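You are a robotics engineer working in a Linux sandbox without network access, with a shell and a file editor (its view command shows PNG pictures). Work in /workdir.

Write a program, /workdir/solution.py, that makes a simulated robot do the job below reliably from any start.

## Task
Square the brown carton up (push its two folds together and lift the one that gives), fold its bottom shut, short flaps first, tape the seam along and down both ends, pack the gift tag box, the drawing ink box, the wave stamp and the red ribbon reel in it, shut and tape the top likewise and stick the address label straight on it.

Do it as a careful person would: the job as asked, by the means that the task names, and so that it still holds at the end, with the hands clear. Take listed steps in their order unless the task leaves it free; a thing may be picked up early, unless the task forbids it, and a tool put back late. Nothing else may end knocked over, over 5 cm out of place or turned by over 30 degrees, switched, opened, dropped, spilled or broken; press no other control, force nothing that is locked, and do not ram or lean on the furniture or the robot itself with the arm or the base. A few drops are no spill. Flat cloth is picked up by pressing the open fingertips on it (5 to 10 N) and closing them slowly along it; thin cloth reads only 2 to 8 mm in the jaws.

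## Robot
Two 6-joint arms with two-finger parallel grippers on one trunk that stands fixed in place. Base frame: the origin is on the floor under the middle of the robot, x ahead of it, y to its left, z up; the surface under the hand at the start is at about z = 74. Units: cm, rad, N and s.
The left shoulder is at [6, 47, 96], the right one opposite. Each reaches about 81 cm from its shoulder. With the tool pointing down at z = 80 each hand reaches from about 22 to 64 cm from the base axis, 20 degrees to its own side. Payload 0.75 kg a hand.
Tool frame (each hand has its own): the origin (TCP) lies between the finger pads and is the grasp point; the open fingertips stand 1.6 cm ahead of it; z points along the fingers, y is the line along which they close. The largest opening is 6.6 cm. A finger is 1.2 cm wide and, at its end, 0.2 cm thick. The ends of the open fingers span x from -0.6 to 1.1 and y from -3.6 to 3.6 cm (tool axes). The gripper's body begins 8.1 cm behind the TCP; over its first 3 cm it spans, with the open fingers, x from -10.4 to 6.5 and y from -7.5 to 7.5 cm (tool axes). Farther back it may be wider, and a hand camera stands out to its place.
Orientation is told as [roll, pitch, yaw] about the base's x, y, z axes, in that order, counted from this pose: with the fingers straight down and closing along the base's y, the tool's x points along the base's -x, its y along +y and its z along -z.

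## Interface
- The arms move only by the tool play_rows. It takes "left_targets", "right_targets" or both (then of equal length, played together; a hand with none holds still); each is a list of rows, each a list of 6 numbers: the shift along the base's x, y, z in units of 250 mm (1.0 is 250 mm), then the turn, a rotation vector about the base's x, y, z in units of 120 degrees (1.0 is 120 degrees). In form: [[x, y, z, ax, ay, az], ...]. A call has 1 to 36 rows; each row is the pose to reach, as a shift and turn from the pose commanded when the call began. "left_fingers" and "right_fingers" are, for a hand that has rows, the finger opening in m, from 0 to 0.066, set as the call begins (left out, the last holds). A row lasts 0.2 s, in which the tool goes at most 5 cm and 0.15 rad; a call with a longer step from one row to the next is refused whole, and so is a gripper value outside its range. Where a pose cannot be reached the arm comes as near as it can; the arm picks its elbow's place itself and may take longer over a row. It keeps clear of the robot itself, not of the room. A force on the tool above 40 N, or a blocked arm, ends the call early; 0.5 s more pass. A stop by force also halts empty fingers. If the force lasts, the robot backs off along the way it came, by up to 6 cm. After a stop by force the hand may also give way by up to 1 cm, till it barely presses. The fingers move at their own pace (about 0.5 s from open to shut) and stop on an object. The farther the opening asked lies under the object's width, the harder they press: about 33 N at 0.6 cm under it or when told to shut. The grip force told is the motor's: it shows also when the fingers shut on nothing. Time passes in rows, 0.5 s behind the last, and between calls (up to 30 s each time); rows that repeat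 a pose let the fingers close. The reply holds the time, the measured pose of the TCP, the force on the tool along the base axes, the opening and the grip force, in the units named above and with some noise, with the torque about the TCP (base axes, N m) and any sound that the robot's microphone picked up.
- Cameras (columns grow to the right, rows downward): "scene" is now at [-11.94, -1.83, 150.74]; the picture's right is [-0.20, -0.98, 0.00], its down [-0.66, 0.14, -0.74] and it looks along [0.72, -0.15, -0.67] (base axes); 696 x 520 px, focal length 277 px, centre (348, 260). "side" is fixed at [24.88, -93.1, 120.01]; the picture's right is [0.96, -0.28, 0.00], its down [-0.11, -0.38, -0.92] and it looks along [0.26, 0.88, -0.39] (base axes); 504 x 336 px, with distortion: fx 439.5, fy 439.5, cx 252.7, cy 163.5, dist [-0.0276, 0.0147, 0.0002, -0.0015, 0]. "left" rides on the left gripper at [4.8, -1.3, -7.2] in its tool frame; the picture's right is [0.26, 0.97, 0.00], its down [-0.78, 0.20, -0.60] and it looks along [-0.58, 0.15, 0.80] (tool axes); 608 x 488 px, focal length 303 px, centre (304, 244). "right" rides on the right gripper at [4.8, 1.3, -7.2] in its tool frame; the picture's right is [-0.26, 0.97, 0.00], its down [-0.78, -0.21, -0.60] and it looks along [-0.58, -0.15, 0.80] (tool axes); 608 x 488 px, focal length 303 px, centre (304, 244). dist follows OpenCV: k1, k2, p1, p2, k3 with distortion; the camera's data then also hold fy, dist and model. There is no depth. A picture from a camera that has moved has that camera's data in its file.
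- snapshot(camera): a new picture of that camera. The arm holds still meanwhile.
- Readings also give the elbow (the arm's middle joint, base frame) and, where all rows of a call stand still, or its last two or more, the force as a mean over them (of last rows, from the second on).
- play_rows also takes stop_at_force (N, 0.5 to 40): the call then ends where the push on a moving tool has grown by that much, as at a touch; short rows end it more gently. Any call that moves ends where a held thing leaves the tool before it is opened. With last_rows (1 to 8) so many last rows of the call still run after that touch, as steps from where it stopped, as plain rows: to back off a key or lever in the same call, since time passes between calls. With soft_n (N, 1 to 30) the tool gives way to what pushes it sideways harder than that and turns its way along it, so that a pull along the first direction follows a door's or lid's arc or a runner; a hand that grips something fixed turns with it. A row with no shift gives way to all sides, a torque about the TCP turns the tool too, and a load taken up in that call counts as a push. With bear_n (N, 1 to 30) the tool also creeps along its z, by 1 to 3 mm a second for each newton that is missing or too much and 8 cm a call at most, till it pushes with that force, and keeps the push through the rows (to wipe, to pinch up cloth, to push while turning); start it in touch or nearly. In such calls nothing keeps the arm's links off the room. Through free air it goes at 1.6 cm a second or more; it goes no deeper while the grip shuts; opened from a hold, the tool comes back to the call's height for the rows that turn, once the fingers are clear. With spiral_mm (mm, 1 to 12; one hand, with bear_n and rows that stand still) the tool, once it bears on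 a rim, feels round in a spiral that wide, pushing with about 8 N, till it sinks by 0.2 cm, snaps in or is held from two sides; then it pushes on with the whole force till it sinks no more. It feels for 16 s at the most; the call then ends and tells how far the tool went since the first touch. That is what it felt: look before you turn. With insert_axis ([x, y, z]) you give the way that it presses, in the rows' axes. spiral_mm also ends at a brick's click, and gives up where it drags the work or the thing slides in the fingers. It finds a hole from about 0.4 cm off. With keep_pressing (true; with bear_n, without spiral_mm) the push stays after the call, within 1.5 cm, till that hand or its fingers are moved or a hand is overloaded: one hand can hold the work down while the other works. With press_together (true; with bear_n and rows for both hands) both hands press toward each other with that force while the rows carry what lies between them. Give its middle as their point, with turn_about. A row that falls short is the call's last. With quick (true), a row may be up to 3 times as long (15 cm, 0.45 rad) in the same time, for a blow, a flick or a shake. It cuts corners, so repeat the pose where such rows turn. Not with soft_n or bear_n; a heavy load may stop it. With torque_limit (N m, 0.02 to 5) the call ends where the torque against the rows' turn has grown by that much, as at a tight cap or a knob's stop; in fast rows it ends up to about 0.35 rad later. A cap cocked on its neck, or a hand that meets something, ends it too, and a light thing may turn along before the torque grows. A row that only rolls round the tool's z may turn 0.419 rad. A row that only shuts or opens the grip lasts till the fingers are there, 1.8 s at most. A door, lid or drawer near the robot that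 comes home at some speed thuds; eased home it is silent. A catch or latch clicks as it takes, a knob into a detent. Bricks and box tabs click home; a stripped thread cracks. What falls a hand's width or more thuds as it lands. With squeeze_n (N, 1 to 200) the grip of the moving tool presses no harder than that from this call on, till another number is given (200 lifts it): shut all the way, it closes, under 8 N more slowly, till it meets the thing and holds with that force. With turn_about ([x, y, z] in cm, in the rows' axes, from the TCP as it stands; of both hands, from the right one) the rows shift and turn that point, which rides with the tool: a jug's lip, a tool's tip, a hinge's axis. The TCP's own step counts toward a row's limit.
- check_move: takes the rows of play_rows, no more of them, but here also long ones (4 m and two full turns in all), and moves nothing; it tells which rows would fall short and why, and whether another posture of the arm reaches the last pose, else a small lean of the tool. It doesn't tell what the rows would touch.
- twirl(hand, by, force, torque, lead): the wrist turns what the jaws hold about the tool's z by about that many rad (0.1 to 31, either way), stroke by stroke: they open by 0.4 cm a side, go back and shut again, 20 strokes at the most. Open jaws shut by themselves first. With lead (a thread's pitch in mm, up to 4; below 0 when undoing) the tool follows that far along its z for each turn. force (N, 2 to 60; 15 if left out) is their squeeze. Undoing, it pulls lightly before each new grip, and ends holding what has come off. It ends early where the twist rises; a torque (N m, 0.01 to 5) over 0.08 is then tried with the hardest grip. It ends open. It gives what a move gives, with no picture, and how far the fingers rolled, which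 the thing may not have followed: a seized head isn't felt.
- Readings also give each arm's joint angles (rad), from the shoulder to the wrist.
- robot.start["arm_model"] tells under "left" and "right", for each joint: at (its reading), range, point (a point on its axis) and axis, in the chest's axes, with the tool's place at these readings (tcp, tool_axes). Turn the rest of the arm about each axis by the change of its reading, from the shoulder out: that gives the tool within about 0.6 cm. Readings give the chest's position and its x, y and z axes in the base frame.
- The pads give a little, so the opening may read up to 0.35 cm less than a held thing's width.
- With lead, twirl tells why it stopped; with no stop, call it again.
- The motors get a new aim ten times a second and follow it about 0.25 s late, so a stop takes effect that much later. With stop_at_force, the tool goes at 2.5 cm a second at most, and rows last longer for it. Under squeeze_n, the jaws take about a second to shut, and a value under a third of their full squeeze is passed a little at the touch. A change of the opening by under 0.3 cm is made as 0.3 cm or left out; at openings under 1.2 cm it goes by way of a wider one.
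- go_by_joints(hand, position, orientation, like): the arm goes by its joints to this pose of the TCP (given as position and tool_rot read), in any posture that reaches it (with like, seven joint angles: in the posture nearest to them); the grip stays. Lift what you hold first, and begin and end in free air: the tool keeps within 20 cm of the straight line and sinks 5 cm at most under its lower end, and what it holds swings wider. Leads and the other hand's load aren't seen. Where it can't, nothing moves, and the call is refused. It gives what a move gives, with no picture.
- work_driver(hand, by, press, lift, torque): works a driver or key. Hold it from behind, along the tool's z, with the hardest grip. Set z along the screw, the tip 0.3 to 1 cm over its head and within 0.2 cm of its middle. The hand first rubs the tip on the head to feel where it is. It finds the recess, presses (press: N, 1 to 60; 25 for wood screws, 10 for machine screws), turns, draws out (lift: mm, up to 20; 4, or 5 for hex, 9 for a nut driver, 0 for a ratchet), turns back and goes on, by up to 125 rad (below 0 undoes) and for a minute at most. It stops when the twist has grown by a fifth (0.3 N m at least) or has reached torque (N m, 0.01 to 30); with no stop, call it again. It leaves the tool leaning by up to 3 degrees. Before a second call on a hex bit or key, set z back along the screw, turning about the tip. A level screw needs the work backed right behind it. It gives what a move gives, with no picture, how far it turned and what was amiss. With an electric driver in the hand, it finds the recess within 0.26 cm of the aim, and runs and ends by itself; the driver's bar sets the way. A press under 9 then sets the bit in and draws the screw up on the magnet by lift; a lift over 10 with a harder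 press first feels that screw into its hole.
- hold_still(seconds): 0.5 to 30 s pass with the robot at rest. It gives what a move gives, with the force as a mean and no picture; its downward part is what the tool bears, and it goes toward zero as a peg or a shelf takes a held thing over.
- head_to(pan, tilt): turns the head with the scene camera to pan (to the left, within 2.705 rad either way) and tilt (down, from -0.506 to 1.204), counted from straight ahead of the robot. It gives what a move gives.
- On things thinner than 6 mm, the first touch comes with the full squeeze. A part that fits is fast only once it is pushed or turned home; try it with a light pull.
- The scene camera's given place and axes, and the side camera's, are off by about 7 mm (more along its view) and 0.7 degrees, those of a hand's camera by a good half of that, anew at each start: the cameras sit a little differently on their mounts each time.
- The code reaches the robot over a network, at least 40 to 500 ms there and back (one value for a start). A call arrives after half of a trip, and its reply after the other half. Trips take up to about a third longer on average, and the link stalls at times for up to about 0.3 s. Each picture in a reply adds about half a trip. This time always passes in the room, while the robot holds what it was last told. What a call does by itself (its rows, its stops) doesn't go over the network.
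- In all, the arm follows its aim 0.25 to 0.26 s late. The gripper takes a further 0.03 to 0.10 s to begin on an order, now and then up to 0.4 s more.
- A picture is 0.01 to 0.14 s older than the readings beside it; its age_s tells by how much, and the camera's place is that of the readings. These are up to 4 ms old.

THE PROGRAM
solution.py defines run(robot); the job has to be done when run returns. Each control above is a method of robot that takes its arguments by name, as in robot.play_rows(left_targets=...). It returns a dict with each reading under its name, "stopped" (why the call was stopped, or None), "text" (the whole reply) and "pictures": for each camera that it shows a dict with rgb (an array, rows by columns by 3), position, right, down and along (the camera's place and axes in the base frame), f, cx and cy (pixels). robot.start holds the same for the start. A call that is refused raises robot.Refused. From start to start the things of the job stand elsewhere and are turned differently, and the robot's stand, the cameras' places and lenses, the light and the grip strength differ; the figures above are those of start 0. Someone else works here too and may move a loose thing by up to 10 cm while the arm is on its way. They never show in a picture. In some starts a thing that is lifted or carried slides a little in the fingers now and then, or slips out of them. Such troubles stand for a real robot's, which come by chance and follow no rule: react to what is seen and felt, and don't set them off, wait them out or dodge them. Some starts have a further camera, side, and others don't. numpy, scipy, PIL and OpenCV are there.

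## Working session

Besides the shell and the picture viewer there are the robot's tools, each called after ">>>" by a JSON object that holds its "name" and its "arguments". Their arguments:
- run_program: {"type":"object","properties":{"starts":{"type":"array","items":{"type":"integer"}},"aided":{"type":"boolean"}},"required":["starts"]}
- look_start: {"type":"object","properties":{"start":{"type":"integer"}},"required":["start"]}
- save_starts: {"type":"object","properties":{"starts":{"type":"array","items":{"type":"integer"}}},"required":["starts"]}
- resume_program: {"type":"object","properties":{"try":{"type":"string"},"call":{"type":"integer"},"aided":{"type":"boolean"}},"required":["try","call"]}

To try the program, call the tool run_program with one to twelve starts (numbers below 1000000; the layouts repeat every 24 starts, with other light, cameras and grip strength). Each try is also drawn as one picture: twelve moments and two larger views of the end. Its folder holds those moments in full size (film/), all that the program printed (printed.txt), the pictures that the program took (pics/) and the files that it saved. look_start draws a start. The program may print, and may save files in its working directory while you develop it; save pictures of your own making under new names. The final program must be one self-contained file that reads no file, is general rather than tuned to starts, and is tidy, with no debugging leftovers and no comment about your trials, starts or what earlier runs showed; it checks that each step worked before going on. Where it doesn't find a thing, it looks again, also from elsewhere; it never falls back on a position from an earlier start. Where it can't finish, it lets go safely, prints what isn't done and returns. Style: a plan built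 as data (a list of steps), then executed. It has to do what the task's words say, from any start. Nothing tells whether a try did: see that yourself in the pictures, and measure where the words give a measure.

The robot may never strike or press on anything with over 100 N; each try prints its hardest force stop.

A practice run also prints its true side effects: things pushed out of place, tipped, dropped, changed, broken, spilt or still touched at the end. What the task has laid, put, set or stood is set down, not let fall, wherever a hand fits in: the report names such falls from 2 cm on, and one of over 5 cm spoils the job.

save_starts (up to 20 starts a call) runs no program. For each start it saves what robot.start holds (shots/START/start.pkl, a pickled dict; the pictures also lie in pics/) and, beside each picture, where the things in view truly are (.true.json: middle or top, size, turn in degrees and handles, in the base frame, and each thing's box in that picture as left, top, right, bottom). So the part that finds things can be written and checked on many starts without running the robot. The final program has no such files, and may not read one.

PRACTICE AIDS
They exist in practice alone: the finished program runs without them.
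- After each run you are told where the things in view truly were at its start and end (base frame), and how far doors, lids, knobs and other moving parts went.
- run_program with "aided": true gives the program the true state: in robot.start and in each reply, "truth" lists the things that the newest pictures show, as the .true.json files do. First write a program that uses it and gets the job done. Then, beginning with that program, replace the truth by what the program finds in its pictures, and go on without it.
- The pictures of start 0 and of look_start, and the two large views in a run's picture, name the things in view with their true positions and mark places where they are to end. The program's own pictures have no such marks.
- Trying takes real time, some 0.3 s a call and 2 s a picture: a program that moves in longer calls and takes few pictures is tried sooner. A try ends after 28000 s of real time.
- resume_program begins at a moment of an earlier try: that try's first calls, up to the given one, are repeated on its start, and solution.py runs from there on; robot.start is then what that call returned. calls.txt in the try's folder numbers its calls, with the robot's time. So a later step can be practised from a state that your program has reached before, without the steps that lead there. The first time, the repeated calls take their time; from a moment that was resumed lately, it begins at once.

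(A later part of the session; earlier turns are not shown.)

```bash
cd /workdir && ls && wc -l src/*.py && cat b.sh && cat src/a_geometry.py src/b_arms.py
```

```text
b.sh
dev
pics
runs
shots
solution.py
src
start0
tmp
  121 src/a_geometry.py
  307 src/b_arms.py
  248 src/c_vision.py
   85 src/d_things.py
  156 src/e_job.py
  275 src/f_handling.py
  341 src/g_carton.py
   42 src/z_plan.py
 1575 total
#!/bin/bash
# b.sh            final build;   b.sh 'python config'   dev build
cd /workdir
cat src/*.py > solution.py
if [ $# -gt 0 ]; then cat dev/harness.py >> solution.py; for a in "$@"; do if [ -f "$a" ]; then cat "$a" >> solution.py; else echo "$a" >> solution.py; fi; done; fi
python3 -c "exec(compile(open('/workdir/solution.py').read(),'solution.py','exec'))" && wc -l solution.py
"""Square up, fold, tape, pack, shut and label a carton with two arms.

Lengths are in cm and forces in N.  Headings, tilts and flap angles are in degrees, joint angles in rad.
"""
import itertools
import math
import re
from dataclasses import dataclass, field

import cv2
import numpy as np
from scipy.optimize import least_squares
from scipy.spatial.transform import Rotation

# ---------------------------------------------------------------- geometry

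UP = np.array([0.0, 0.0, 1.0])
NONE = np.zeros(3)
TABLE = 74.0
TOOL_DOWN = np.diag([-1.0, 1.0, -1.0])
TIP = 1.6


class Trouble(Exception):
    """A step did not go as planned."""


def vec(*values):
    return np.array(values, float)


def norm(v):
    return float(np.linalg.norm(v))


def unit(v):
    return v / norm(v)


def sind(degrees):
    return math.sin(math.radians(degrees))


def cosd(degrees):
    return math.cos(math.radians(degrees))


def wrap(degrees, period=360):
    return (degrees + period / 2) % period - period / 2


def level(heading):
    """The level unit vector with this heading."""
    return vec(cosd(heading), sind(heading), 0)


def heading_of(v):
    return math.degrees(math.atan2(v[1], v[0]))


def at_height(point, z):
    return vec(point[0], point[1], z)


def rot_y(a):
    c, s = math.cos(a), math.sin(a)
    return np.array([[c, 0, s], [0, 1.0, 0], [-s, 0, c]])


def rot_z(a):
    c, s = math.cos(a), math.sin(a)
    return np.array([[c, -s, 0], [s, c, 0], [0, 0, 1.0]])


def yawed(degrees):
    return rot_z(math.radians(degrees))


def exp_rot(v):
    return cv2.Rodrigues(np.asarray(v, float))[0]


def log_rot(matrix):
    return Rotation.from_matrix(matrix).as_rotvec()


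def about(axis, degrees):
    return exp_rot(axis * math.radians(degrees))


def aim(heading, tilt, roll=0.0):
    """Tool axes that lean from straight down toward a heading, then roll about the fingers."""
    return yawed(heading) @ rot_y(math.radians(180 - tilt)) @ yawed(roll)


def tip_at(point, axes):
    """The tool pose that puts the fingertips at a point."""
    return point - axes[:, 2] * TIP, axes


def shifted(pose, shift):
    return pose[0] + shift, pose[1]


def gap(a, b):
    """The distance and the angle between two poses."""
    return norm(a[0] - b[0]), math.acos(np.clip((np.sum(a[1] * b[1]) - 1) / 2, -1, 1))


def between(a, b, count):
    """Evenly spaced poses after a, up to b."""
    turn = log_rot(b[1] @ a[1].T)
    return [(a[0] + (b[0] - a[0]) * i / count, exp_rot(turn * i / count) @ a[1]) for i in range(1, count + 1)]


def cuboid(xs, ys, zs):
    return np.array([[x, y, z] for x in xs for y in ys for z in zs], float)


def drum(x, y, radius, zs, sides=20):
    return np.array([[x + radius * cosd(a), y + radius * sind(a), z] for a in np.arange(sides) * 360 / sides for z in zs])


# ---------------------------------------------------------------- the arms

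HANDS = ('left', 'right')
OTHER = {'left': 'right', 'right': 'left'}
UPPER_ARM, FOREARM, WRIST, ELBOW_BEND = 30.594, 30.0, 20.0, 0.1974
LOW_STOPS = vec(-3.054, -1.815, 0.62, -3.054, -1.832, -3.054)
HIGH_STOPS = vec(3.054, 1.2217, 3.106, 3.054, 2.199, 3.054)
TRAILING = vec(1.5, 10, 7, 3, 3, 4) / 1000
STIFFNESS = vec(86, 270, 225, 35, 75, 20) * 100
WIDEST = 6.6
HAND_HULL = np.vstack([cuboid((0,), (-3.6, 3.6), (TIP,)), cuboid((-2.2, 2.2), (-8, 8), (-6.5, -9.5)),
                       cuboid((6.5,), (-3, 3), (-7, -9)), cuboid((-10.4,), (-2.5, 2.5), (-10, -13.5)),
                       cuboid((-3, 3), (-3, 3), (-WRIST,))])


class Slipped(Trouble):
    """What the fingers held has left them."""


def joint_room(joints):
    return float(min((joints - LOW_STOPS).min(), (HIGH_STOPS - joints).min()))


class Arm:
    """One arm's kinematics, its latest readings and what it has been told.  A pose is (TCP, tool axes)."""

    def __init__(self, name):
        self.name, self.sense = name, -1.0 if name == 'left' else 1.0
        self.shoulder, self.offset = vec(6, -47 * self.sense, 96), NONE
        self.pose = self.goal = self.sent = self.joints = self.aimed = self.force = self.width = None
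        self.trim, self.push, self.local, self.lag = NONE, NONE, NONE, np.zeros(6)
        self.load = None

    def read(self, reply):
        turn = Rotation.from_euler('xyz', reply[f'{self.name}_tool_rot']).as_matrix()
        self.pose = vec(*reply[f'{self.name}_position']) + self.offset, turn @ TOOL_DOWN
        self.joints = np.delete(vec(*reply[f'{self.name}_joint angles']), 2)
        self.force, self.width = vec(*reply[f'{self.name}_contact_force']), reply[f'{self.name}_gripper_width']

    def rest(self):
        """Take the measured pose for the commanded one."""
        self.goal, self.sent, self.aimed = self.pose, self.pose, self.joints
        self.trim = self.push = NONE

    def seen_off(self, by):
        """The hand has been seen so far from where it was thought to be."""
        self.offset, self.shoulder = self.offset + by, self.shoulder + by
        self.pose, self.goal, self.sent = (shifted(pose, by) for pose in (self.pose, self.goal, self.sent))

    def seen_off_here(self, by):
        """The same, but only till the hand travels elsewhere."""
        self.seen_off(by)
        self.local = self.local + by

    def chain(self, joints):
        """The pose, the elbow, the wrist and the axes of the six joints."""
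        waist = rot_z(self.sense * joints[0])
        elbow = self.shoulder + waist @ rot_y(joints[1] + ELBOW_BEND)[:, 2] * UPPER_ARM
        forearm = waist @ rot_y(joints[1] + joints[2])
        wrist = elbow + forearm[:, 2] * FOREARM
        rolled = forearm @ rot_z(self.sense * joints[3])
        axes = rolled @ rot_y(joints[4]) @ rot_z(self.sense * joints[5])
        pins = [self.sense * UP, waist[:, 1], waist[:, 1], self.sense * forearm[:, 2], rolled[:, 1], self.sense * axes[:, 2]]
        return (wrist + axes[:, 2] * WRIST, axes), elbow, wrist, np.array(pins)

    def postures(self, pose):
        """Both sets of joint angles that give a pose, whatever the joints' stops."""
        x, y, z = pose[0] - pose[1][:, 2] * WRIST - self.shoulder
        span = math.sqrt(x * x + y * y + z * z)
        if not 5 < span < UPPER_ARM + FOREARM - 0.01:
            return []
        waist, slope = math.atan2(y, x), math.atan2(math.hypot(x, y), z)
        upper = slope - math.acos((UPPER_ARM ** 2 + span ** 2 - FOREARM ** 2) / (2 * UPPER_ARM * span)) - ELBOW_BEND
        fore = slope + math.acos((FOREARM ** 2 + span ** 2 - UPPER_ARM ** 2) / (2 * FOREARM * span))
        m = (rot_z(waist) @ rot_y(fore)).T @ pose[1]
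        bend = math.acos(min(1.0, max(-1.0, m[2, 2])))
        return [vec(self.sense * waist, upper, fore - upper, self.sense * math.atan2(k * m[1, 2], k * m[0, 2]),
                    k * bend, self.sense * math.atan2(k * m[2, 1], -k * m[2, 0])) for k in (1, -1)]

    def nearest(self, pose, joints):
        return min(self.postures(pose), key=lambda q: abs(q - joints)[3:5].sum(), default=None)

    def room_along(self, joints, path):
        """The least distance from the joints' stops and from a straight wrist along a path; below 0 if it is not possible."""
        room, last = joint_room(joints), path[0]
        for pose in path[1:]:
            distance, angle = gap(last, pose)
            for part in between(last, pose, math.ceil(max(distance / 4, angle / 0.25, 1))):
                following = self.nearest(part, joints)
                if following is None or abs(following - joints).max() > 0.9:
                    return -1.0
                joints, room = following, min(room, joint_room(following), abs(following[4]) - 0.1)
            last = pose
        return room

    def posture_for(self, path):
        """The room along a path and the joint angles to begin it with."""
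        options = [(self.room_along(q, path), q) for q in self.postures(path[0])]
        return max(options, key=lambda o: min(o[0], 0.25) + 0.1 * (o[1][4] > 0) * (o[0] > 0.05), default=(-1.0, None))

    def commands(self, path, push):
        """What to command so that the soft joints follow a path and press with a force: (pose, joints' state) a row."""
        lag, last, rows = self.lag, self.aimed, []
        for i, pose in enumerate(path):
            joints = self.nearest(shifted(pose, self.trim), last)
            if joints is None or joint_room(joints) < min(-0.1, joint_room(last) - 1e-6) or abs(joints - last).max() > 0.7:
                raise Trouble(f'the {self.name} arm cannot follow its path at {np.round(pose[0])}')
            lag, last = np.clip(lag + (joints - last) / 0.012, -1, 1), joints
            (tcp, _), elbow, wrist, pins = self.chain(joints)
            levers = np.cross(pins, tcp - np.array([self.shoulder, self.shoulder, elbow, wrist, wrist, wrist]))
            upper, fore, hand = np.diff([self.shoulder, elbow, wrist, tcp], axis=0) @ np.cross(pins[1], UP) / (30, 30, 20)
            sag = vec(0, 12 * upper + 11 * fore + 3 * hand, 6 * fore + 3 * hand, -0.55 * levers[3, 2], -0.25 * levers[4, 2], 0) / 1000
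            force = self.push + (push - self.push) * min(1, (i + 1) / min(len(path), 4))
            rows.append((self.chain(joints + TRAILING * lag - sag + levers @ force / STIFFNESS)[0], (lag, joints)))
        return rows

    def raised(self, pose, floor):
        """The pose lifted till hand and load clear a height, and drawn in if the arm is too short for that."""
        hull = HAND_HULL if self.load is None else np.vstack([HAND_HULL, self.load])
        tcp = pose[0] + UP * max(0.0, floor - pose[0][2] - (hull @ pose[1][2]).min())
        out = tcp - pose[1][:, 2] * WRIST - self.shoulder
        if tcp[2] > pose[0][2] and norm(out) > 58:
            tcp = tcp - unit(at_height(out, 0)) * (norm(out[:2]) - math.sqrt(58 ** 2 - out[2] ** 2))
        return tcp, pose[1]

    def sweep(self, first, last, floor):
        """A path that is straight in the joints but keeps above a height."""
        for count in range(2, 120):
            path = [self.chain(first + (last - first) * i / count)[0] for i in range(count + 1)]
            steps = np.array([gap(a, b) for a, b in zip(path, path[1:])]).max(0)
            if steps[0] < 4.4 and steps[1] < 0.135 and abs(last - first).max() / count < 0.2:
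                break
        return [self.raised(pose, floor) for pose in path[1:]]


class Motion:
    """Moves the two arms along paths."""

    def __init__(self, robot):
        self.robot = robot
        self.left, self.right = Arm('left'), Arm('right')
        self.arms = {'left': self.left, 'right': self.right}
        self.heard = []
        self.read(robot.start)
        for arm in self.arms.values():
            arm.rest()

    def read(self, reply):
        for arm in self.arms.values():
            arm.read(reply)
        self.heard += str(reply.get('heard') or '').replace(',', ' ').split()

    def play(self, paths, fingers=None, push=None, **options):
        """Play one path for each named hand, a pose a row."""
        count = max(map(len, paths.values()))
        paths = {hand: path + path[-1:] * (count - len(path)) for hand, path in paths.items()}
        push = {hand: (push or {}).get(hand, self.arms[hand].push) for hand in paths}
        options.update({f'{hand}_fingers': min(width, WIDEST) / 100 for hand, width in (fingers or {}).items()})
        for _ in range(8):
            paths = self._play_till_stop(paths, push, options)
            if not paths:
                return
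        raise Trouble('the arm stops again and again')

    def _play_till_stop(self, paths, push, options):
        """Returns what is left of the paths after a harmless stop."""
        arms = [self.arms[hand] for hand in paths]
        rows, last = [], [arm.sent for arm in arms]
        for i, row in enumerate(zip(*(arm.commands(paths[arm.name], push[arm.name]) for arm in arms))):
            steps = np.array([gap(a, b[0]) for a, b in zip(last, row)]).max(0)
            parts = math.ceil(max(steps[0] / 4.9, steps[1] / 0.147, 1))
            rows += [(i, poses, [state for _, state in row]) for poses in zip(*(between(a, b[0], parts) for a, b in zip(last, row)))]
            last = rows[-1][1]
        for first in range(0, len(rows), 36):
            chunk = rows[first:first + 36]
            targets = {f'{arm.name}_targets': [[*((poses[k][0] - arm.sent[0]) / 25).tolist(),
                                                *(log_rot(poses[k][1] @ arm.sent[1].T) * 1.5 / math.pi).tolist()]
                                               for _, poses, _ in chunk] for k, arm in enumerate(arms)}
            reply = self.robot.play_rows(**targets, **options)
            self.read(reply)
            short = [key for key in reply if 'out of reach' in key]
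            if reply['stopped'] or short:
                for arm in arms:
                    arm.rest()
                why = reply['stopped'] or short[0]
                if 'left the tool' not in why:
                    raise Trouble(why)
                if any(arm.load is not None and (len(arms) == 1 or f'{arm.name} hand' in why) for arm in arms):
                    raise Slipped(why)
                row = int((re.findall(r'row (\d+)', why) or [1])[0])
                return {hand: path[chunk[min(row, len(chunk)) - 1][0]:] for hand, path in paths.items()}
            for arm, pose, state in zip(arms, *chunk[-1][1:]):
                arm.goal, arm.sent, arm.push = paths[arm.name][chunk[-1][0]], pose, push[arm.name]
                arm.lag, arm.aimed = state
        return None

    def move(self, ways, speed=15.0, spin=0.6, hold=0, **options):
        """Go straight through a pose or a list of poses with each named hand, both in step."""
        ways = {hand: way if isinstance(way, list) else [way] for hand, way in ways.items()}
        paths = {hand: [self.arms[hand].goal] for hand in ways}
        for k in range(max(map(len, ways.values()))):
            ends = {hand: way[min(k, len(way) - 1)] for hand, way in ways.items()}
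            distance, angle = np.array([gap(paths[hand][-1], ends[hand]) for hand in ways]).max(0)
            count = math.ceil(max(distance / speed * 5, angle / spin * 5, 1) - 1e-6)
            for hand in ways:
                paths[hand] += between(paths[hand][-1], ends[hand], count)
        self.play({hand: path[1:] + path[-1:] * hold for hand, path in paths.items()}, **options)

    def shift(self, hand, by, **options):
        self.move({hand: shifted(self.arms[hand].goal, by)}, **options)

    def stay(self, hands, rows=3, **options):
        self.play({hand: [self.arms[hand].goal] * rows for hand in hands}, **options)

    def grip(self, hand, width, rows=4, **options):
        self.stay([hand], rows, fingers={hand: width}, **options)

    def settle(self, *hands, within=0.25):
        """In free air: trim the command till the hands read where they are meant to be."""
        for _ in range(3):
            off = [arm for arm in map(self.arms.get, hands) if norm(arm.goal[0] - arm.pose[0]) > within]
            if not off:
                return
            for arm in off:
                arm.trim = arm.trim + 0.8 * np.clip(arm.goal[0] - arm.pose[0], -1.5, 1.5)
            self.stay([arm.name for arm in off], 2)

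    def descend(self, hand, pose, speed=7.0):
        """Go down to a pose, gently over the last part; False, and up again, if something is in the way."""
        arm = self.arms[hand]
        first = arm.goal
        stages = between(first, pose, math.ceil(gap(first, pose)[0] / 1.2))
        for stage in stages:
            self.move({hand: stage}, speed)
            if arm.pose[0][2] - stage[0][2] > 0.85:
                self.move({hand: first})
                return False
        return True

    def feel(self, poses):
        """Lower each hand from above its pose in small steps till it sinks no more; returns how far above the pose it is then."""
        depth = dict.fromkeys(poses, -0.9)
        self.move({hand: shifted(pose, UP * 0.9) for hand, pose in poses.items()}, speed=4, hold=1)
        sinking = list(poses)
        while sinking:
            before = {hand: self.arms[hand].pose[0][2] for hand in sinking}
            for hand in sinking:
                depth[hand] += 0.45
            self.move({hand: shifted(poses[hand], -UP * depth[hand]) for hand in sinking}, speed=2.5, hold=1)
            sinking = [hand for hand in sinking if before[hand] - self.arms[hand].pose[0][2] > 0.15
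                       or self.arms[hand].pose[0][2] - self.arms[hand].goal[0][2] < 0.1]
            if max(depth.values()) > 2.6:
                raise Trouble('nothing is felt under the fingers')
        log('felt', *[f'{h} {depth[h]:.1f} {self.arms[h].pose[0][2] - poses[h][0][2]:.2f}' for h in poses])
        return {hand: self.arms[hand].pose[0][2] - pose[0][2] for hand, pose in poses.items()}

    def press(self, poses, force):
        """Feel for what lies under each hand at its pose and press on it."""
        heights = self.feel(poses)
        for hand, height in heights.items():
            self.arms[hand].seen_off_here(-UP * height)
        self.move(poses, speed=3, hold=1, push=dict.fromkeys(poses, -UP * force))
        return heights

    def by_joints(self, arm, pose, joints):
        turn = Rotation.from_matrix(pose[1] @ TOOL_DOWN).as_euler('xyz')
        reply = self.robot.go_by_joints(hand=arm.name, position=(pose[0] - arm.offset).tolist(), orientation=turn.tolist(),
                                        like=np.insert(joints, 2, 0).tolist())
        self.read(reply)
        arm.rest()
        if reply['stopped']:
            raise Trouble(reply['stopped'])
        arm.goal, arm.sent, arm.aimed = pose, pose, arm.nearest(pose, arm.joints)

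    def lift(self, hands, floor, push=None):
        """Ease off and rise till these hands clear a height."""
        arms = [self.arms[hand] for hand in hands]
        ups = {arm.name: arm.raised(arm.goal, floor) for arm in arms}
        push = {hand: (push or {}).get(hand, NONE) for hand in hands}
        if any(gap(ups[arm.name], arm.goal)[0] > 0.2 or norm(arm.push - push[arm.name]) > 0 for arm in arms):
            self.move(ups, speed=18, push=push)

    def travel(self, ways, floor, fingers=None, speed=15.0, push=None):
        """Up, across above a height and down to the first pose of each way, in a posture that can go on along that way."""
        ways = {hand: way if isinstance(way, list) else [way] for hand, way in ways.items()}
        self.lift(list(ways), floor, push)
        paths = {}
        for hand, way in ways.items():
            arm = self.arms[hand]
            arm.seen_off_here(-arm.local)
            arm.trim, above = NONE, arm.raised(way[0], floor)
            room, joints = arm.posture_for([above] + way)
            if room < -0.05:
                raise Trouble(f'the {hand} hand cannot reach {np.round(way[0][0])}')
            present = arm.nearest(arm.goal, arm.joints)
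            if present[4] * joints[4] < 0 or min(abs(present[4]), abs(joints[4])) < 0.12:
                self.lift([hand], floor + 7, push)
                above = arm.raised(above, floor + 7)
                self.by_joints(arm, above, arm.nearest(above, joints))
                paths[hand] = [above]
            else:
                paths[hand] = arm.sweep(present, joints, floor)
        self.play(paths, fingers, push)
        if any(gap(self.arms[hand].goal, way[0])[0] > 0.05 for hand, way in ways.items()):
            self.move({hand: way[0] for hand, way in ways.items()}, speed)
```

```bash
cd /workdir && cat src/c_vision.py src/d_things.py
```

```text
# ---------------------------------------------------------------- pictures

# Hues as (log red/green, log blue/green), counted from the hue of the table top.
HUES = {'card': (0.26, -0.30), 'cream': (0.12, -0.17), 'tape': (0.48, -0.85), 'yellow': (0.24, -1.15),
        'teal': (-0.70, 0.06), 'blue': (-0.48, 0.46), 'navy': (-0.20, 0.52), 'red': (1.10, 0.05)}


def ramp(values, low, high):
    return np.clip((values - low) / (high - low), 0, 1)


def sample(image, pixels):
    pixels = pixels.astype(np.float32)
    return cv2.remap(image, pixels[..., 0], pixels[..., 1], cv2.INTER_LINEAR, borderMode=cv2.BORDER_CONSTANT)


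class Picture:
    """One picture, its camera's place, and how much each pixel looks like each paint."""

    def __init__(self, raw, known_table=None):
        self.eye = vec(*raw['position'])
        self.axes = Rotation.from_matrix(np.column_stack([raw['right'], raw['down'], raw['along']])).as_matrix()
        self.focal, self.centre = raw['f'], vec(raw['cx'], raw['cy'])
        self.rgb = cv2.GaussianBlur(np.asarray(raw['rgb'], np.float32), (0, 0), 0.6)
        logs = np.log(self.rgb + 8)
        hue = np.dstack([logs[..., 0] - logs[..., 1], logs[..., 2] - logs[..., 1]])
        self.table = self._table_colour(hue) or known_table or (-0.055, -0.04, 160.0)
        self.hue = hue - np.float32(self.table[:2])
        self.light = self.rgb.max(2) / self.table[2]
        pale = np.linalg.norm(self.hue - np.float32([0.05, 0]), axis=2) < 0.17
        self.clear = 1 - ((self.light < 0.5) & pale | (self.light < 0.14)).astype(np.float32)
        self.paints = {}

    def _table_colour(self, hue):
        rows, cols = np.mgrid[0:hue.shape[0]:3, 0:hue.shape[1]:3].reshape(2, -1)
        x, y, _ = self.onto(np.column_stack([cols, rows]), TABLE).T
        hues, green = hue[rows, cols], self.rgb[rows, cols, 1]
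        keep = (abs(x - 51) < 17) & (abs(y + 40) < 56) & (green > 70) & (abs(hues - [-0.06, -0.045]).max(1) < 0.11)
        if keep.sum() < 300:
            return None
        hues, green = hues[keep], green[keep]
        middle = np.median(hues, 0)
        for radius in (0.05, 0.035, 0.03):
            near = np.linalg.norm(hues - middle, axis=1) < max(radius, np.linalg.norm(hues - middle, axis=1).min() + 0.01)
            middle = np.median(hues[near], 0)
        return float(middle[0]), float(middle[1]), float(np.percentile(green[near], 80))

    def hidden_only_by(self, parts):
        """Take dark places outside these convex parts for shadows, not for the robot."""
        self.clear = np.maximum(self.clear, 1 - stencil([self.project(part) for part in parts], self.clear.shape))

    def project(self, points):
        local = (points - self.eye) @ self.axes
        return local[..., :2] / np.maximum(local[..., 2:], 0.5) * self.focal + self.centre

    def onto(self, pixels, z):
        """Where the rays through these pixels meet a level plane."""
        rays = np.column_stack([(pixels - self.centre) / self.focal, np.ones(len(pixels))]) @ self.axes.T
        return self.eye + rays * ((z - self.eye[2]) / np.minimum(rays[:, 2:], -1e-3))

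    def paint(self, names):
        """From 0 to 1 for each pixel: does it bear one of these paints?"""
        if names == 'robot':
            return ramp(self.light, 0.85, 0.4)
        if names not in self.paints:
            self.paints[names] = (np.max([self._likeness(name) for name in names.split()], 0) * self.clear).astype(np.float32)
        return self.paints[names]

    def _likeness(self, name):
        red, blue = self.hue[..., 0], self.hue[..., 1]
        if name == 'white':
            bright = np.maximum(ramp(self.light, 1.12, 1.3), ramp(red, 0.025, 0.06) * ramp(self.light, 0.55, 0.75))
            return bright * (abs(red - 0.06) < 0.16) * (abs(blue - 0.02) < 0.1)
        if name == 'table':
            return ramp(np.hypot(red, blue), 0.07, 0.035) * (self.light < 1.25)
        size = math.hypot(*HUES[name])
        a, b = vec(*HUES[name]) / size
        along, across = (red * a + blue * b) / size, abs(red * b - blue * a)
        likeness = ramp(along, 0.15, 0.85) * ramp(across - 0.22 * along * size, 0.09, 0.04)
        if name == 'tape':
            likeness *= ramp(along, 0.55, 0.7)
        if name == 'cream':
            likeness *= ramp(self.light, 0.95, 1.15) * ramp(along, 1.9, 1.5)
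        return likeness

    def top_view(self, image, middle, reach, z, cell):
        """A square of a level plane as seen from above; rows run along x and columns along y."""
        steps = np.arange(-round(reach / cell), round(reach / cell) + 1) * cell
        x, y = np.meshgrid(middle[0] + steps, middle[1] + steps, indexing='ij')
        return sample(image, self.project(np.dstack([x, y, np.full_like(x, z)])))


# A shape is a function from a vector of parameters to a list of (paints, corners of a convex part).
# The first of a part's paints is the one that tells it from other things.

def stencil(outlines, size):
    mask = np.zeros(size, np.uint8)
    for outline in outlines:
        hull = cv2.convexHull(np.clip(outline * 16, -1e6, 1e6).astype(np.int32))
        cv2.fillConvexPoly(mask, hull, 1, shift=4)
    return mask


def search(picture, shape, guess, reach, turns):
    """Slide a shape's outline over the table for each turn; its parameters begin with x, y and yaw."""
    guess = np.array(guess, float)
    corners = np.vstack([part for _, part in shape(guess)])
    z = corners[:, 2].mean()
    radius = np.linalg.norm(picture.onto(picture.project(corners), z)[:, :2] - guess[:2], axis=1).max() * 1.15 + 2
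    cell = float(np.clip(radius / 30, 0.25, 0.6))
    half = round(min(radius, 45) / cell)
    views = {}
    best = (-9.0, guess)
    for turn in turns:
        trial = guess + np.eye(len(guess))[2] * turn
        parts, score, area = shape(trial), 0, 0
        for names in {names for names, _ in parts}:
            if names not in views:
                views[names] = [picture.top_view(image, guess, half * cell + reach, z, cell)
                                for image in (picture.paint(names), picture.paint(names.split()[0]), picture.clear)]
            like, key, clear = views[names]
            flat = [(picture.onto(picture.project(p), z)[:, :2] - guess[:2])[:, ::-1] / cell + half for n, p in parts if n == names]
            inside = stencil(flat, (2 * half + 1,) * 2).astype(np.float32)
            around = cv2.dilate(inside, np.ones((9, 9))) - inside
            score = score + cv2.matchTemplate(0.6 * like + 1.4 * key - 0.5 * clear - 0.2, inside, cv2.TM_CCORR)
            score = score - 0.6 * cv2.matchTemplate(like, around, cv2.TM_CCORR)
            area += inside.sum()
        row, col = np.unravel_index(score.argmax(), score.shape)
        if score[row, col] / max(area, 1) > best[0]:
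            trial[:2] += (vec(row, col) - (score.shape[0] - 1) / 2) * cell
            best = (score[row, col] / max(area, 1), trial)
    return best[1]


def outline_samples(picture, parts):
    """Points on the outline of each paint: two corner numbers, the share between them, the outward normal."""
    pixels = [picture.project(part) for _, part in parts]
    hulls = [cv2.convexHull(p.astype(np.float32), returnPoints=False)[:, 0] for p in pixels]
    sides = []
    for p, hull in zip(pixels, hulls):
        along = np.roll(p[hull], -1, 0) - p[hull]
        length = np.linalg.norm(along, axis=1) + 1e-9
        sides.append((length, along[:, ::-1] * [1, -1] / length[:, None]))
    spacing = max(1.2, sum(length.clip(0, 900).sum() for length, _ in sides) / (250 * len(parts) ** 0.5))
    samples, first = {}, 0
    for k, ((names, _), p, hull, (length, normals)) in enumerate(zip(parts, pixels, hulls, sides)):
        counts = np.round(length.clip(0, 900) / spacing).astype(int)
        side = np.repeat(np.arange(len(hull)), counts)
        share = (np.arange(len(side)) - np.repeat(np.cumsum(counts) - counts, counts) + 0.5) / counts[side]
        a, b = hull[side], np.roll(hull, -1)[side]
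        beyond = p[a] + (p[b] - p[a]) * share[:, None] + normals[side] * 0.7
        free = np.ones(len(side), bool)
        for j, (other, _) in enumerate(parts):
            if j != k and other == names:
                free &= (np.einsum('sij,ij->si', beyond[:, None] - pixels[j][hulls[j]], sides[j][1]) > 0).any(1)
        samples.setdefault(names, []).append(np.column_stack([a + first, b + first, share, normals[side]])[free])
        first += len(p)
    return {names: np.vstack(rows) for names, rows in samples.items()}


def edge_offsets(picture, names, points, normals, width, on_dark):
    """How far along each normal the paint ends (nan where it does not), and whether that place is in plain view."""
    steps = np.arange(-width - 2, width + 2.01, 0.5)
    line = points[:, None] + normals[:, None] * steps[:, None]
    like, rgb, clear = (sample(image, line) for image in (picture.paint(names), picture.rgb, picture.clear))
    drop = like[:, :-8] - like[:, 8:]
    slope = np.linalg.norm(rgb[:, 3:-5] - rgb[:, 5:-3], axis=2)
    strength = slope * ramp(drop, 0.25, 0.7) * np.exp(-0.4 * (steps[4:-4] / width) ** 2)
    rows = np.arange(len(points))
    peak = strength[:, 1:-1].argmax(1) + 1
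    before, top, after = (strength[rows, peak + k] for k in (-1, 0, 1))
    offset = steps[4:-4][peak] + 0.5 * np.clip((before - after) / np.minimum(2 * (before - 2 * top + after), -1e-6), -0.5, 0.5)
    found = (top > 2) & (drop[rows, peak] > 0.35)
    middle = len(steps) // 2
    shown = (clear[:, middle - 4] > 0.5) | (names == 'robot')
    if not on_dark:
        found &= clear[rows, peak + 8] > 0.5
        shown &= clear[:, middle + 4] > 0.5
    return np.where(found, offset, np.nan), shown


@dataclass
class Fit:
    values: np.ndarray
    edges: float
    fill: float
    shown: float

    @property
    def good(self):
        return self.edges > 0.5 and self.fill > 0.4 and self.shown > 0.3


def refine(picture, shape, guess, spread, slack=1.5, on_dark=False):
    """Move a shape's outline onto the picture's edges.  spread: how far each parameter may be from the guess."""
    guess, spread = np.array(guess, float), np.array(spread, float)
    free = spread > 0

    def corners(step):
        values = guess.copy()
        values[free] += step * spread[free]
        return values, picture.project(np.vstack([part for _, part in shape(values)]))

    def on_outline(pixels, rows):
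        a, b = pixels[rows[:, 0].astype(int)], pixels[rows[:, 1].astype(int)]
        return a + (b - a) * rows[:, 2:3]

    step, hits, shown = np.zeros(free.sum()), 0, np.zeros(1, bool)
    scale = picture.focal / norm(shape(guess)[0][1].mean(0) - picture.eye)
    fine = max(1.0, 0.12 * scale)
    for share in (1, 1, 0.6, 0.4, 0.25, 0.15):
        width = round(max(2 * fine, slack * scale * share))
        values, pixels = corners(step)
        found, shown = [], []
        for names, rows in outline_samples(picture, shape(values)).items():
            if len(rows):
                offset, plain = edge_offsets(picture, names, on_outline(pixels, rows), rows[:, 3:], width, on_dark)
                found.append(np.column_stack([rows, offset])[np.isfinite(offset)])
                shown += list(plain)
        if sum(map(len, found)) < 8:
            return Fit(values, 0.0, 0.0, 0.0)
        rows = np.vstack(found)
        base = on_outline(pixels, rows)
        slopes = np.column_stack([((on_outline(corners(step + 1e-3 * one)[1], rows) - base) * rows[:, 3:5]).sum(1) * 1e3
                                  for one in np.eye(len(step))])
        change = np.zeros_like(step)
        for _ in range(6):
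            miss = rows[:, 5] - slopes @ change
            weight = 1 / (1 + (miss / max(0.6 * fine, width * 0.35)) ** 2) ** 2 / (2 * fine) ** 2
            change = np.linalg.solve(slopes.T * weight @ slopes + np.eye(len(step)), slopes.T * weight @ rows[:, 5] - step)
        step = step + change
        hits = (abs(rows[:, 5] - slopes @ change) < 1.2 * fine).sum()
    values = corners(step)[0]
    parts, like, area = shape(values), 0.0, 1e-6
    for names in {names for names, _ in parts}:
        inside = stencil([picture.project(p) for n, p in parts if n == names], picture.clear.shape)
        like += (picture.paint(names) * inside).sum()
        area += (np.maximum(picture.clear, names == 'robot') * inside).sum()
    return Fit(values, min(1.0, hits / max(sum(shown), 8)), float(like / area), float(np.mean(shown)))


def locate(picture, shape, guess, reach, turns, spread, on_dark=False):
    """Search for a shape within reach of a guess, then fit it."""
    rough = search(picture, shape, guess, reach, turns)
    if norm(rough[:2] - guess[:2]) > 3:
        rough = search(picture, shape, rough, 3, np.array(turns) - (rough[2] - guess[2]))
    return refine(picture, shape, rough, spread, on_dark=on_dark)

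# ---------------------------------------------------------------- the things of the job

LENGTH, WIDTH, BOARD, FLAP = 20.0, 14.0, 0.35, 7.05
LONG_HINGE, SHORT_HINGE = 5.07, 4.68
LABEL_HEIGHT = 81.5


@dataclass(frozen=True)
class Goods:
    name: str
    size: tuple
    paints: str
    period: int
    depth: float


GIFT = Goods('gift tag box', (9.0, 5.2, 3.0), 'teal white', 180, 1.9)
INK = Goods('drawing ink box', (4.2, 4.2, 5.5), 'yellow navy', 90, 2.4)
STAMP = Goods('wave stamp', (6.4, 4.0, 2.7), 'cream card', 180, 1.7)
REEL = Goods('red ribbon reel', (5.2, 5.2, 2.4), 'red white', 15, 1.6)
GOODS = (GIFT, INK, STAMP, REEL)


def placed(points, values, z=0.0):
    return points @ yawed(values[2]).T + vec(values[0], values[1], z)


def goods_shape(goods):
    """Parameters: x, y, yaw, height of the foot."""
    a, b, c = goods.size
    body = drum(0, 0, a / 2, (0, c)) if goods is REEL else cuboid((-a / 2, a / 2), (-b / 2, b / 2), (0, c))
    return lambda values: [(goods.paints, placed(body, values, values[3]))]


def label_shape(values):
    """Parameters: x, y, heading of the long side, height."""
    return [('white', placed(cuboid((-5.7, 5.7), (-3.8, 3.8), (0,)), values, values[3]))]


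GUN_PARTS = [('blue', cuboid((-6.55, 6.55), (-1.05, 1.05), (-1.4, 1.4))), ('tape blue', drum(12.45, 2.7, 5.3, (-2.5, 2.5))),
             ('blue navy', drum(12.45, 2.7, 3.6, (2.5,)))]
GUN_MIDDLE = TABLE + 2.9


def gun_shape(values):
    """The tape gun on its side.  Parameters: x, y, heading and height of the handle."""
    return [(names, placed(part, values, values[3])) for names, part in GUN_PARTS]


def finger_shape(axes, width):
    """Both fingers of a hand.  Parameters: x, y, nothing, z of the TCP."""
    finger = np.vstack([cuboid((-0.3, 0.85), (0, 0.2), (TIP,)), cuboid((-0.65, 1.55), (0, 1.26), (-1.5,))]) + vec(0, width / 2, 0)
    return lambda values: [('robot', values[[0, 1, 3]] + (finger * (1, side, 1)) @ axes.T) for side in (1, -1)]


def panel(a, b, across, outward):
    return np.array([p + q + r for p in (a, b) for q in (NONE, across) for r in (NONE, outward * BOARD)])


def tube_shape(values):
    """The carton on its side.  Parameters: x, y of the lower wall, heading of the flaps, angle of the side walls, height."""
    lean = vec(0, -cosd(values[3]), sind(values[3])) * WIDTH + UP * 0.1
    left, right = vec(0, LENGTH / 2, BOARD), vec(0, -LENGTH / 2, BOARD)
    outward = np.cross(lean, vec(1, 0, 0)) / WIDTH
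    walls = [(left, right, -UP, LONG_HINGE), (left + lean, right + lean, UP, LONG_HINGE),
             (left, left + lean, outward, SHORT_HINGE), (right, right + lean, -outward, SHORT_HINGE)]
    return [('card', placed(panel(a - vec(hinge + FLAP, 0, 0), b - vec(hinge + FLAP, 0, 0), vec(2 * (hinge + FLAP), 0, 0), n), values, values[4]))
            for a, b, n, hinge in walls]


def box_shape(middle_height):
    """The standing carton.  Parameters: x, y, heading of its length, skew, then how far the upper flaps
    are folded in: left and right long flap, front and back short flap."""
    def shape(values):
        along, across = vec(1, 0, 0), vec(sind(values[3]), cosd(values[3]), 0)
        sides = [(across * sign * WIDTH / 2, along * LENGTH, vec(0, sign, 0), LONG_HINGE) for sign in (1, -1)]
        sides += [(along * sign * LENGTH / 2, across * WIDTH, np.cross(across, UP) * sign, SHORT_HINGE) for sign in (1, -1)]
        parts = []
        for (middle, span, outward, hinge), fold in zip(sides, values[4:8]):
            a, b = middle - span / 2 + UP * hinge, middle + span / 2 + UP * hinge
            parts.append(panel(a, b, UP * (TABLE - middle_height - hinge), outward))
            parts.append(panel(a, b, (UP * cosd(fold) - outward * sind(fold)) * FLAP, outward * cosd(fold) + UP * sind(fold)))
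        return [('card', placed(part, values, middle_height)) for part in parts]
    return shape
```

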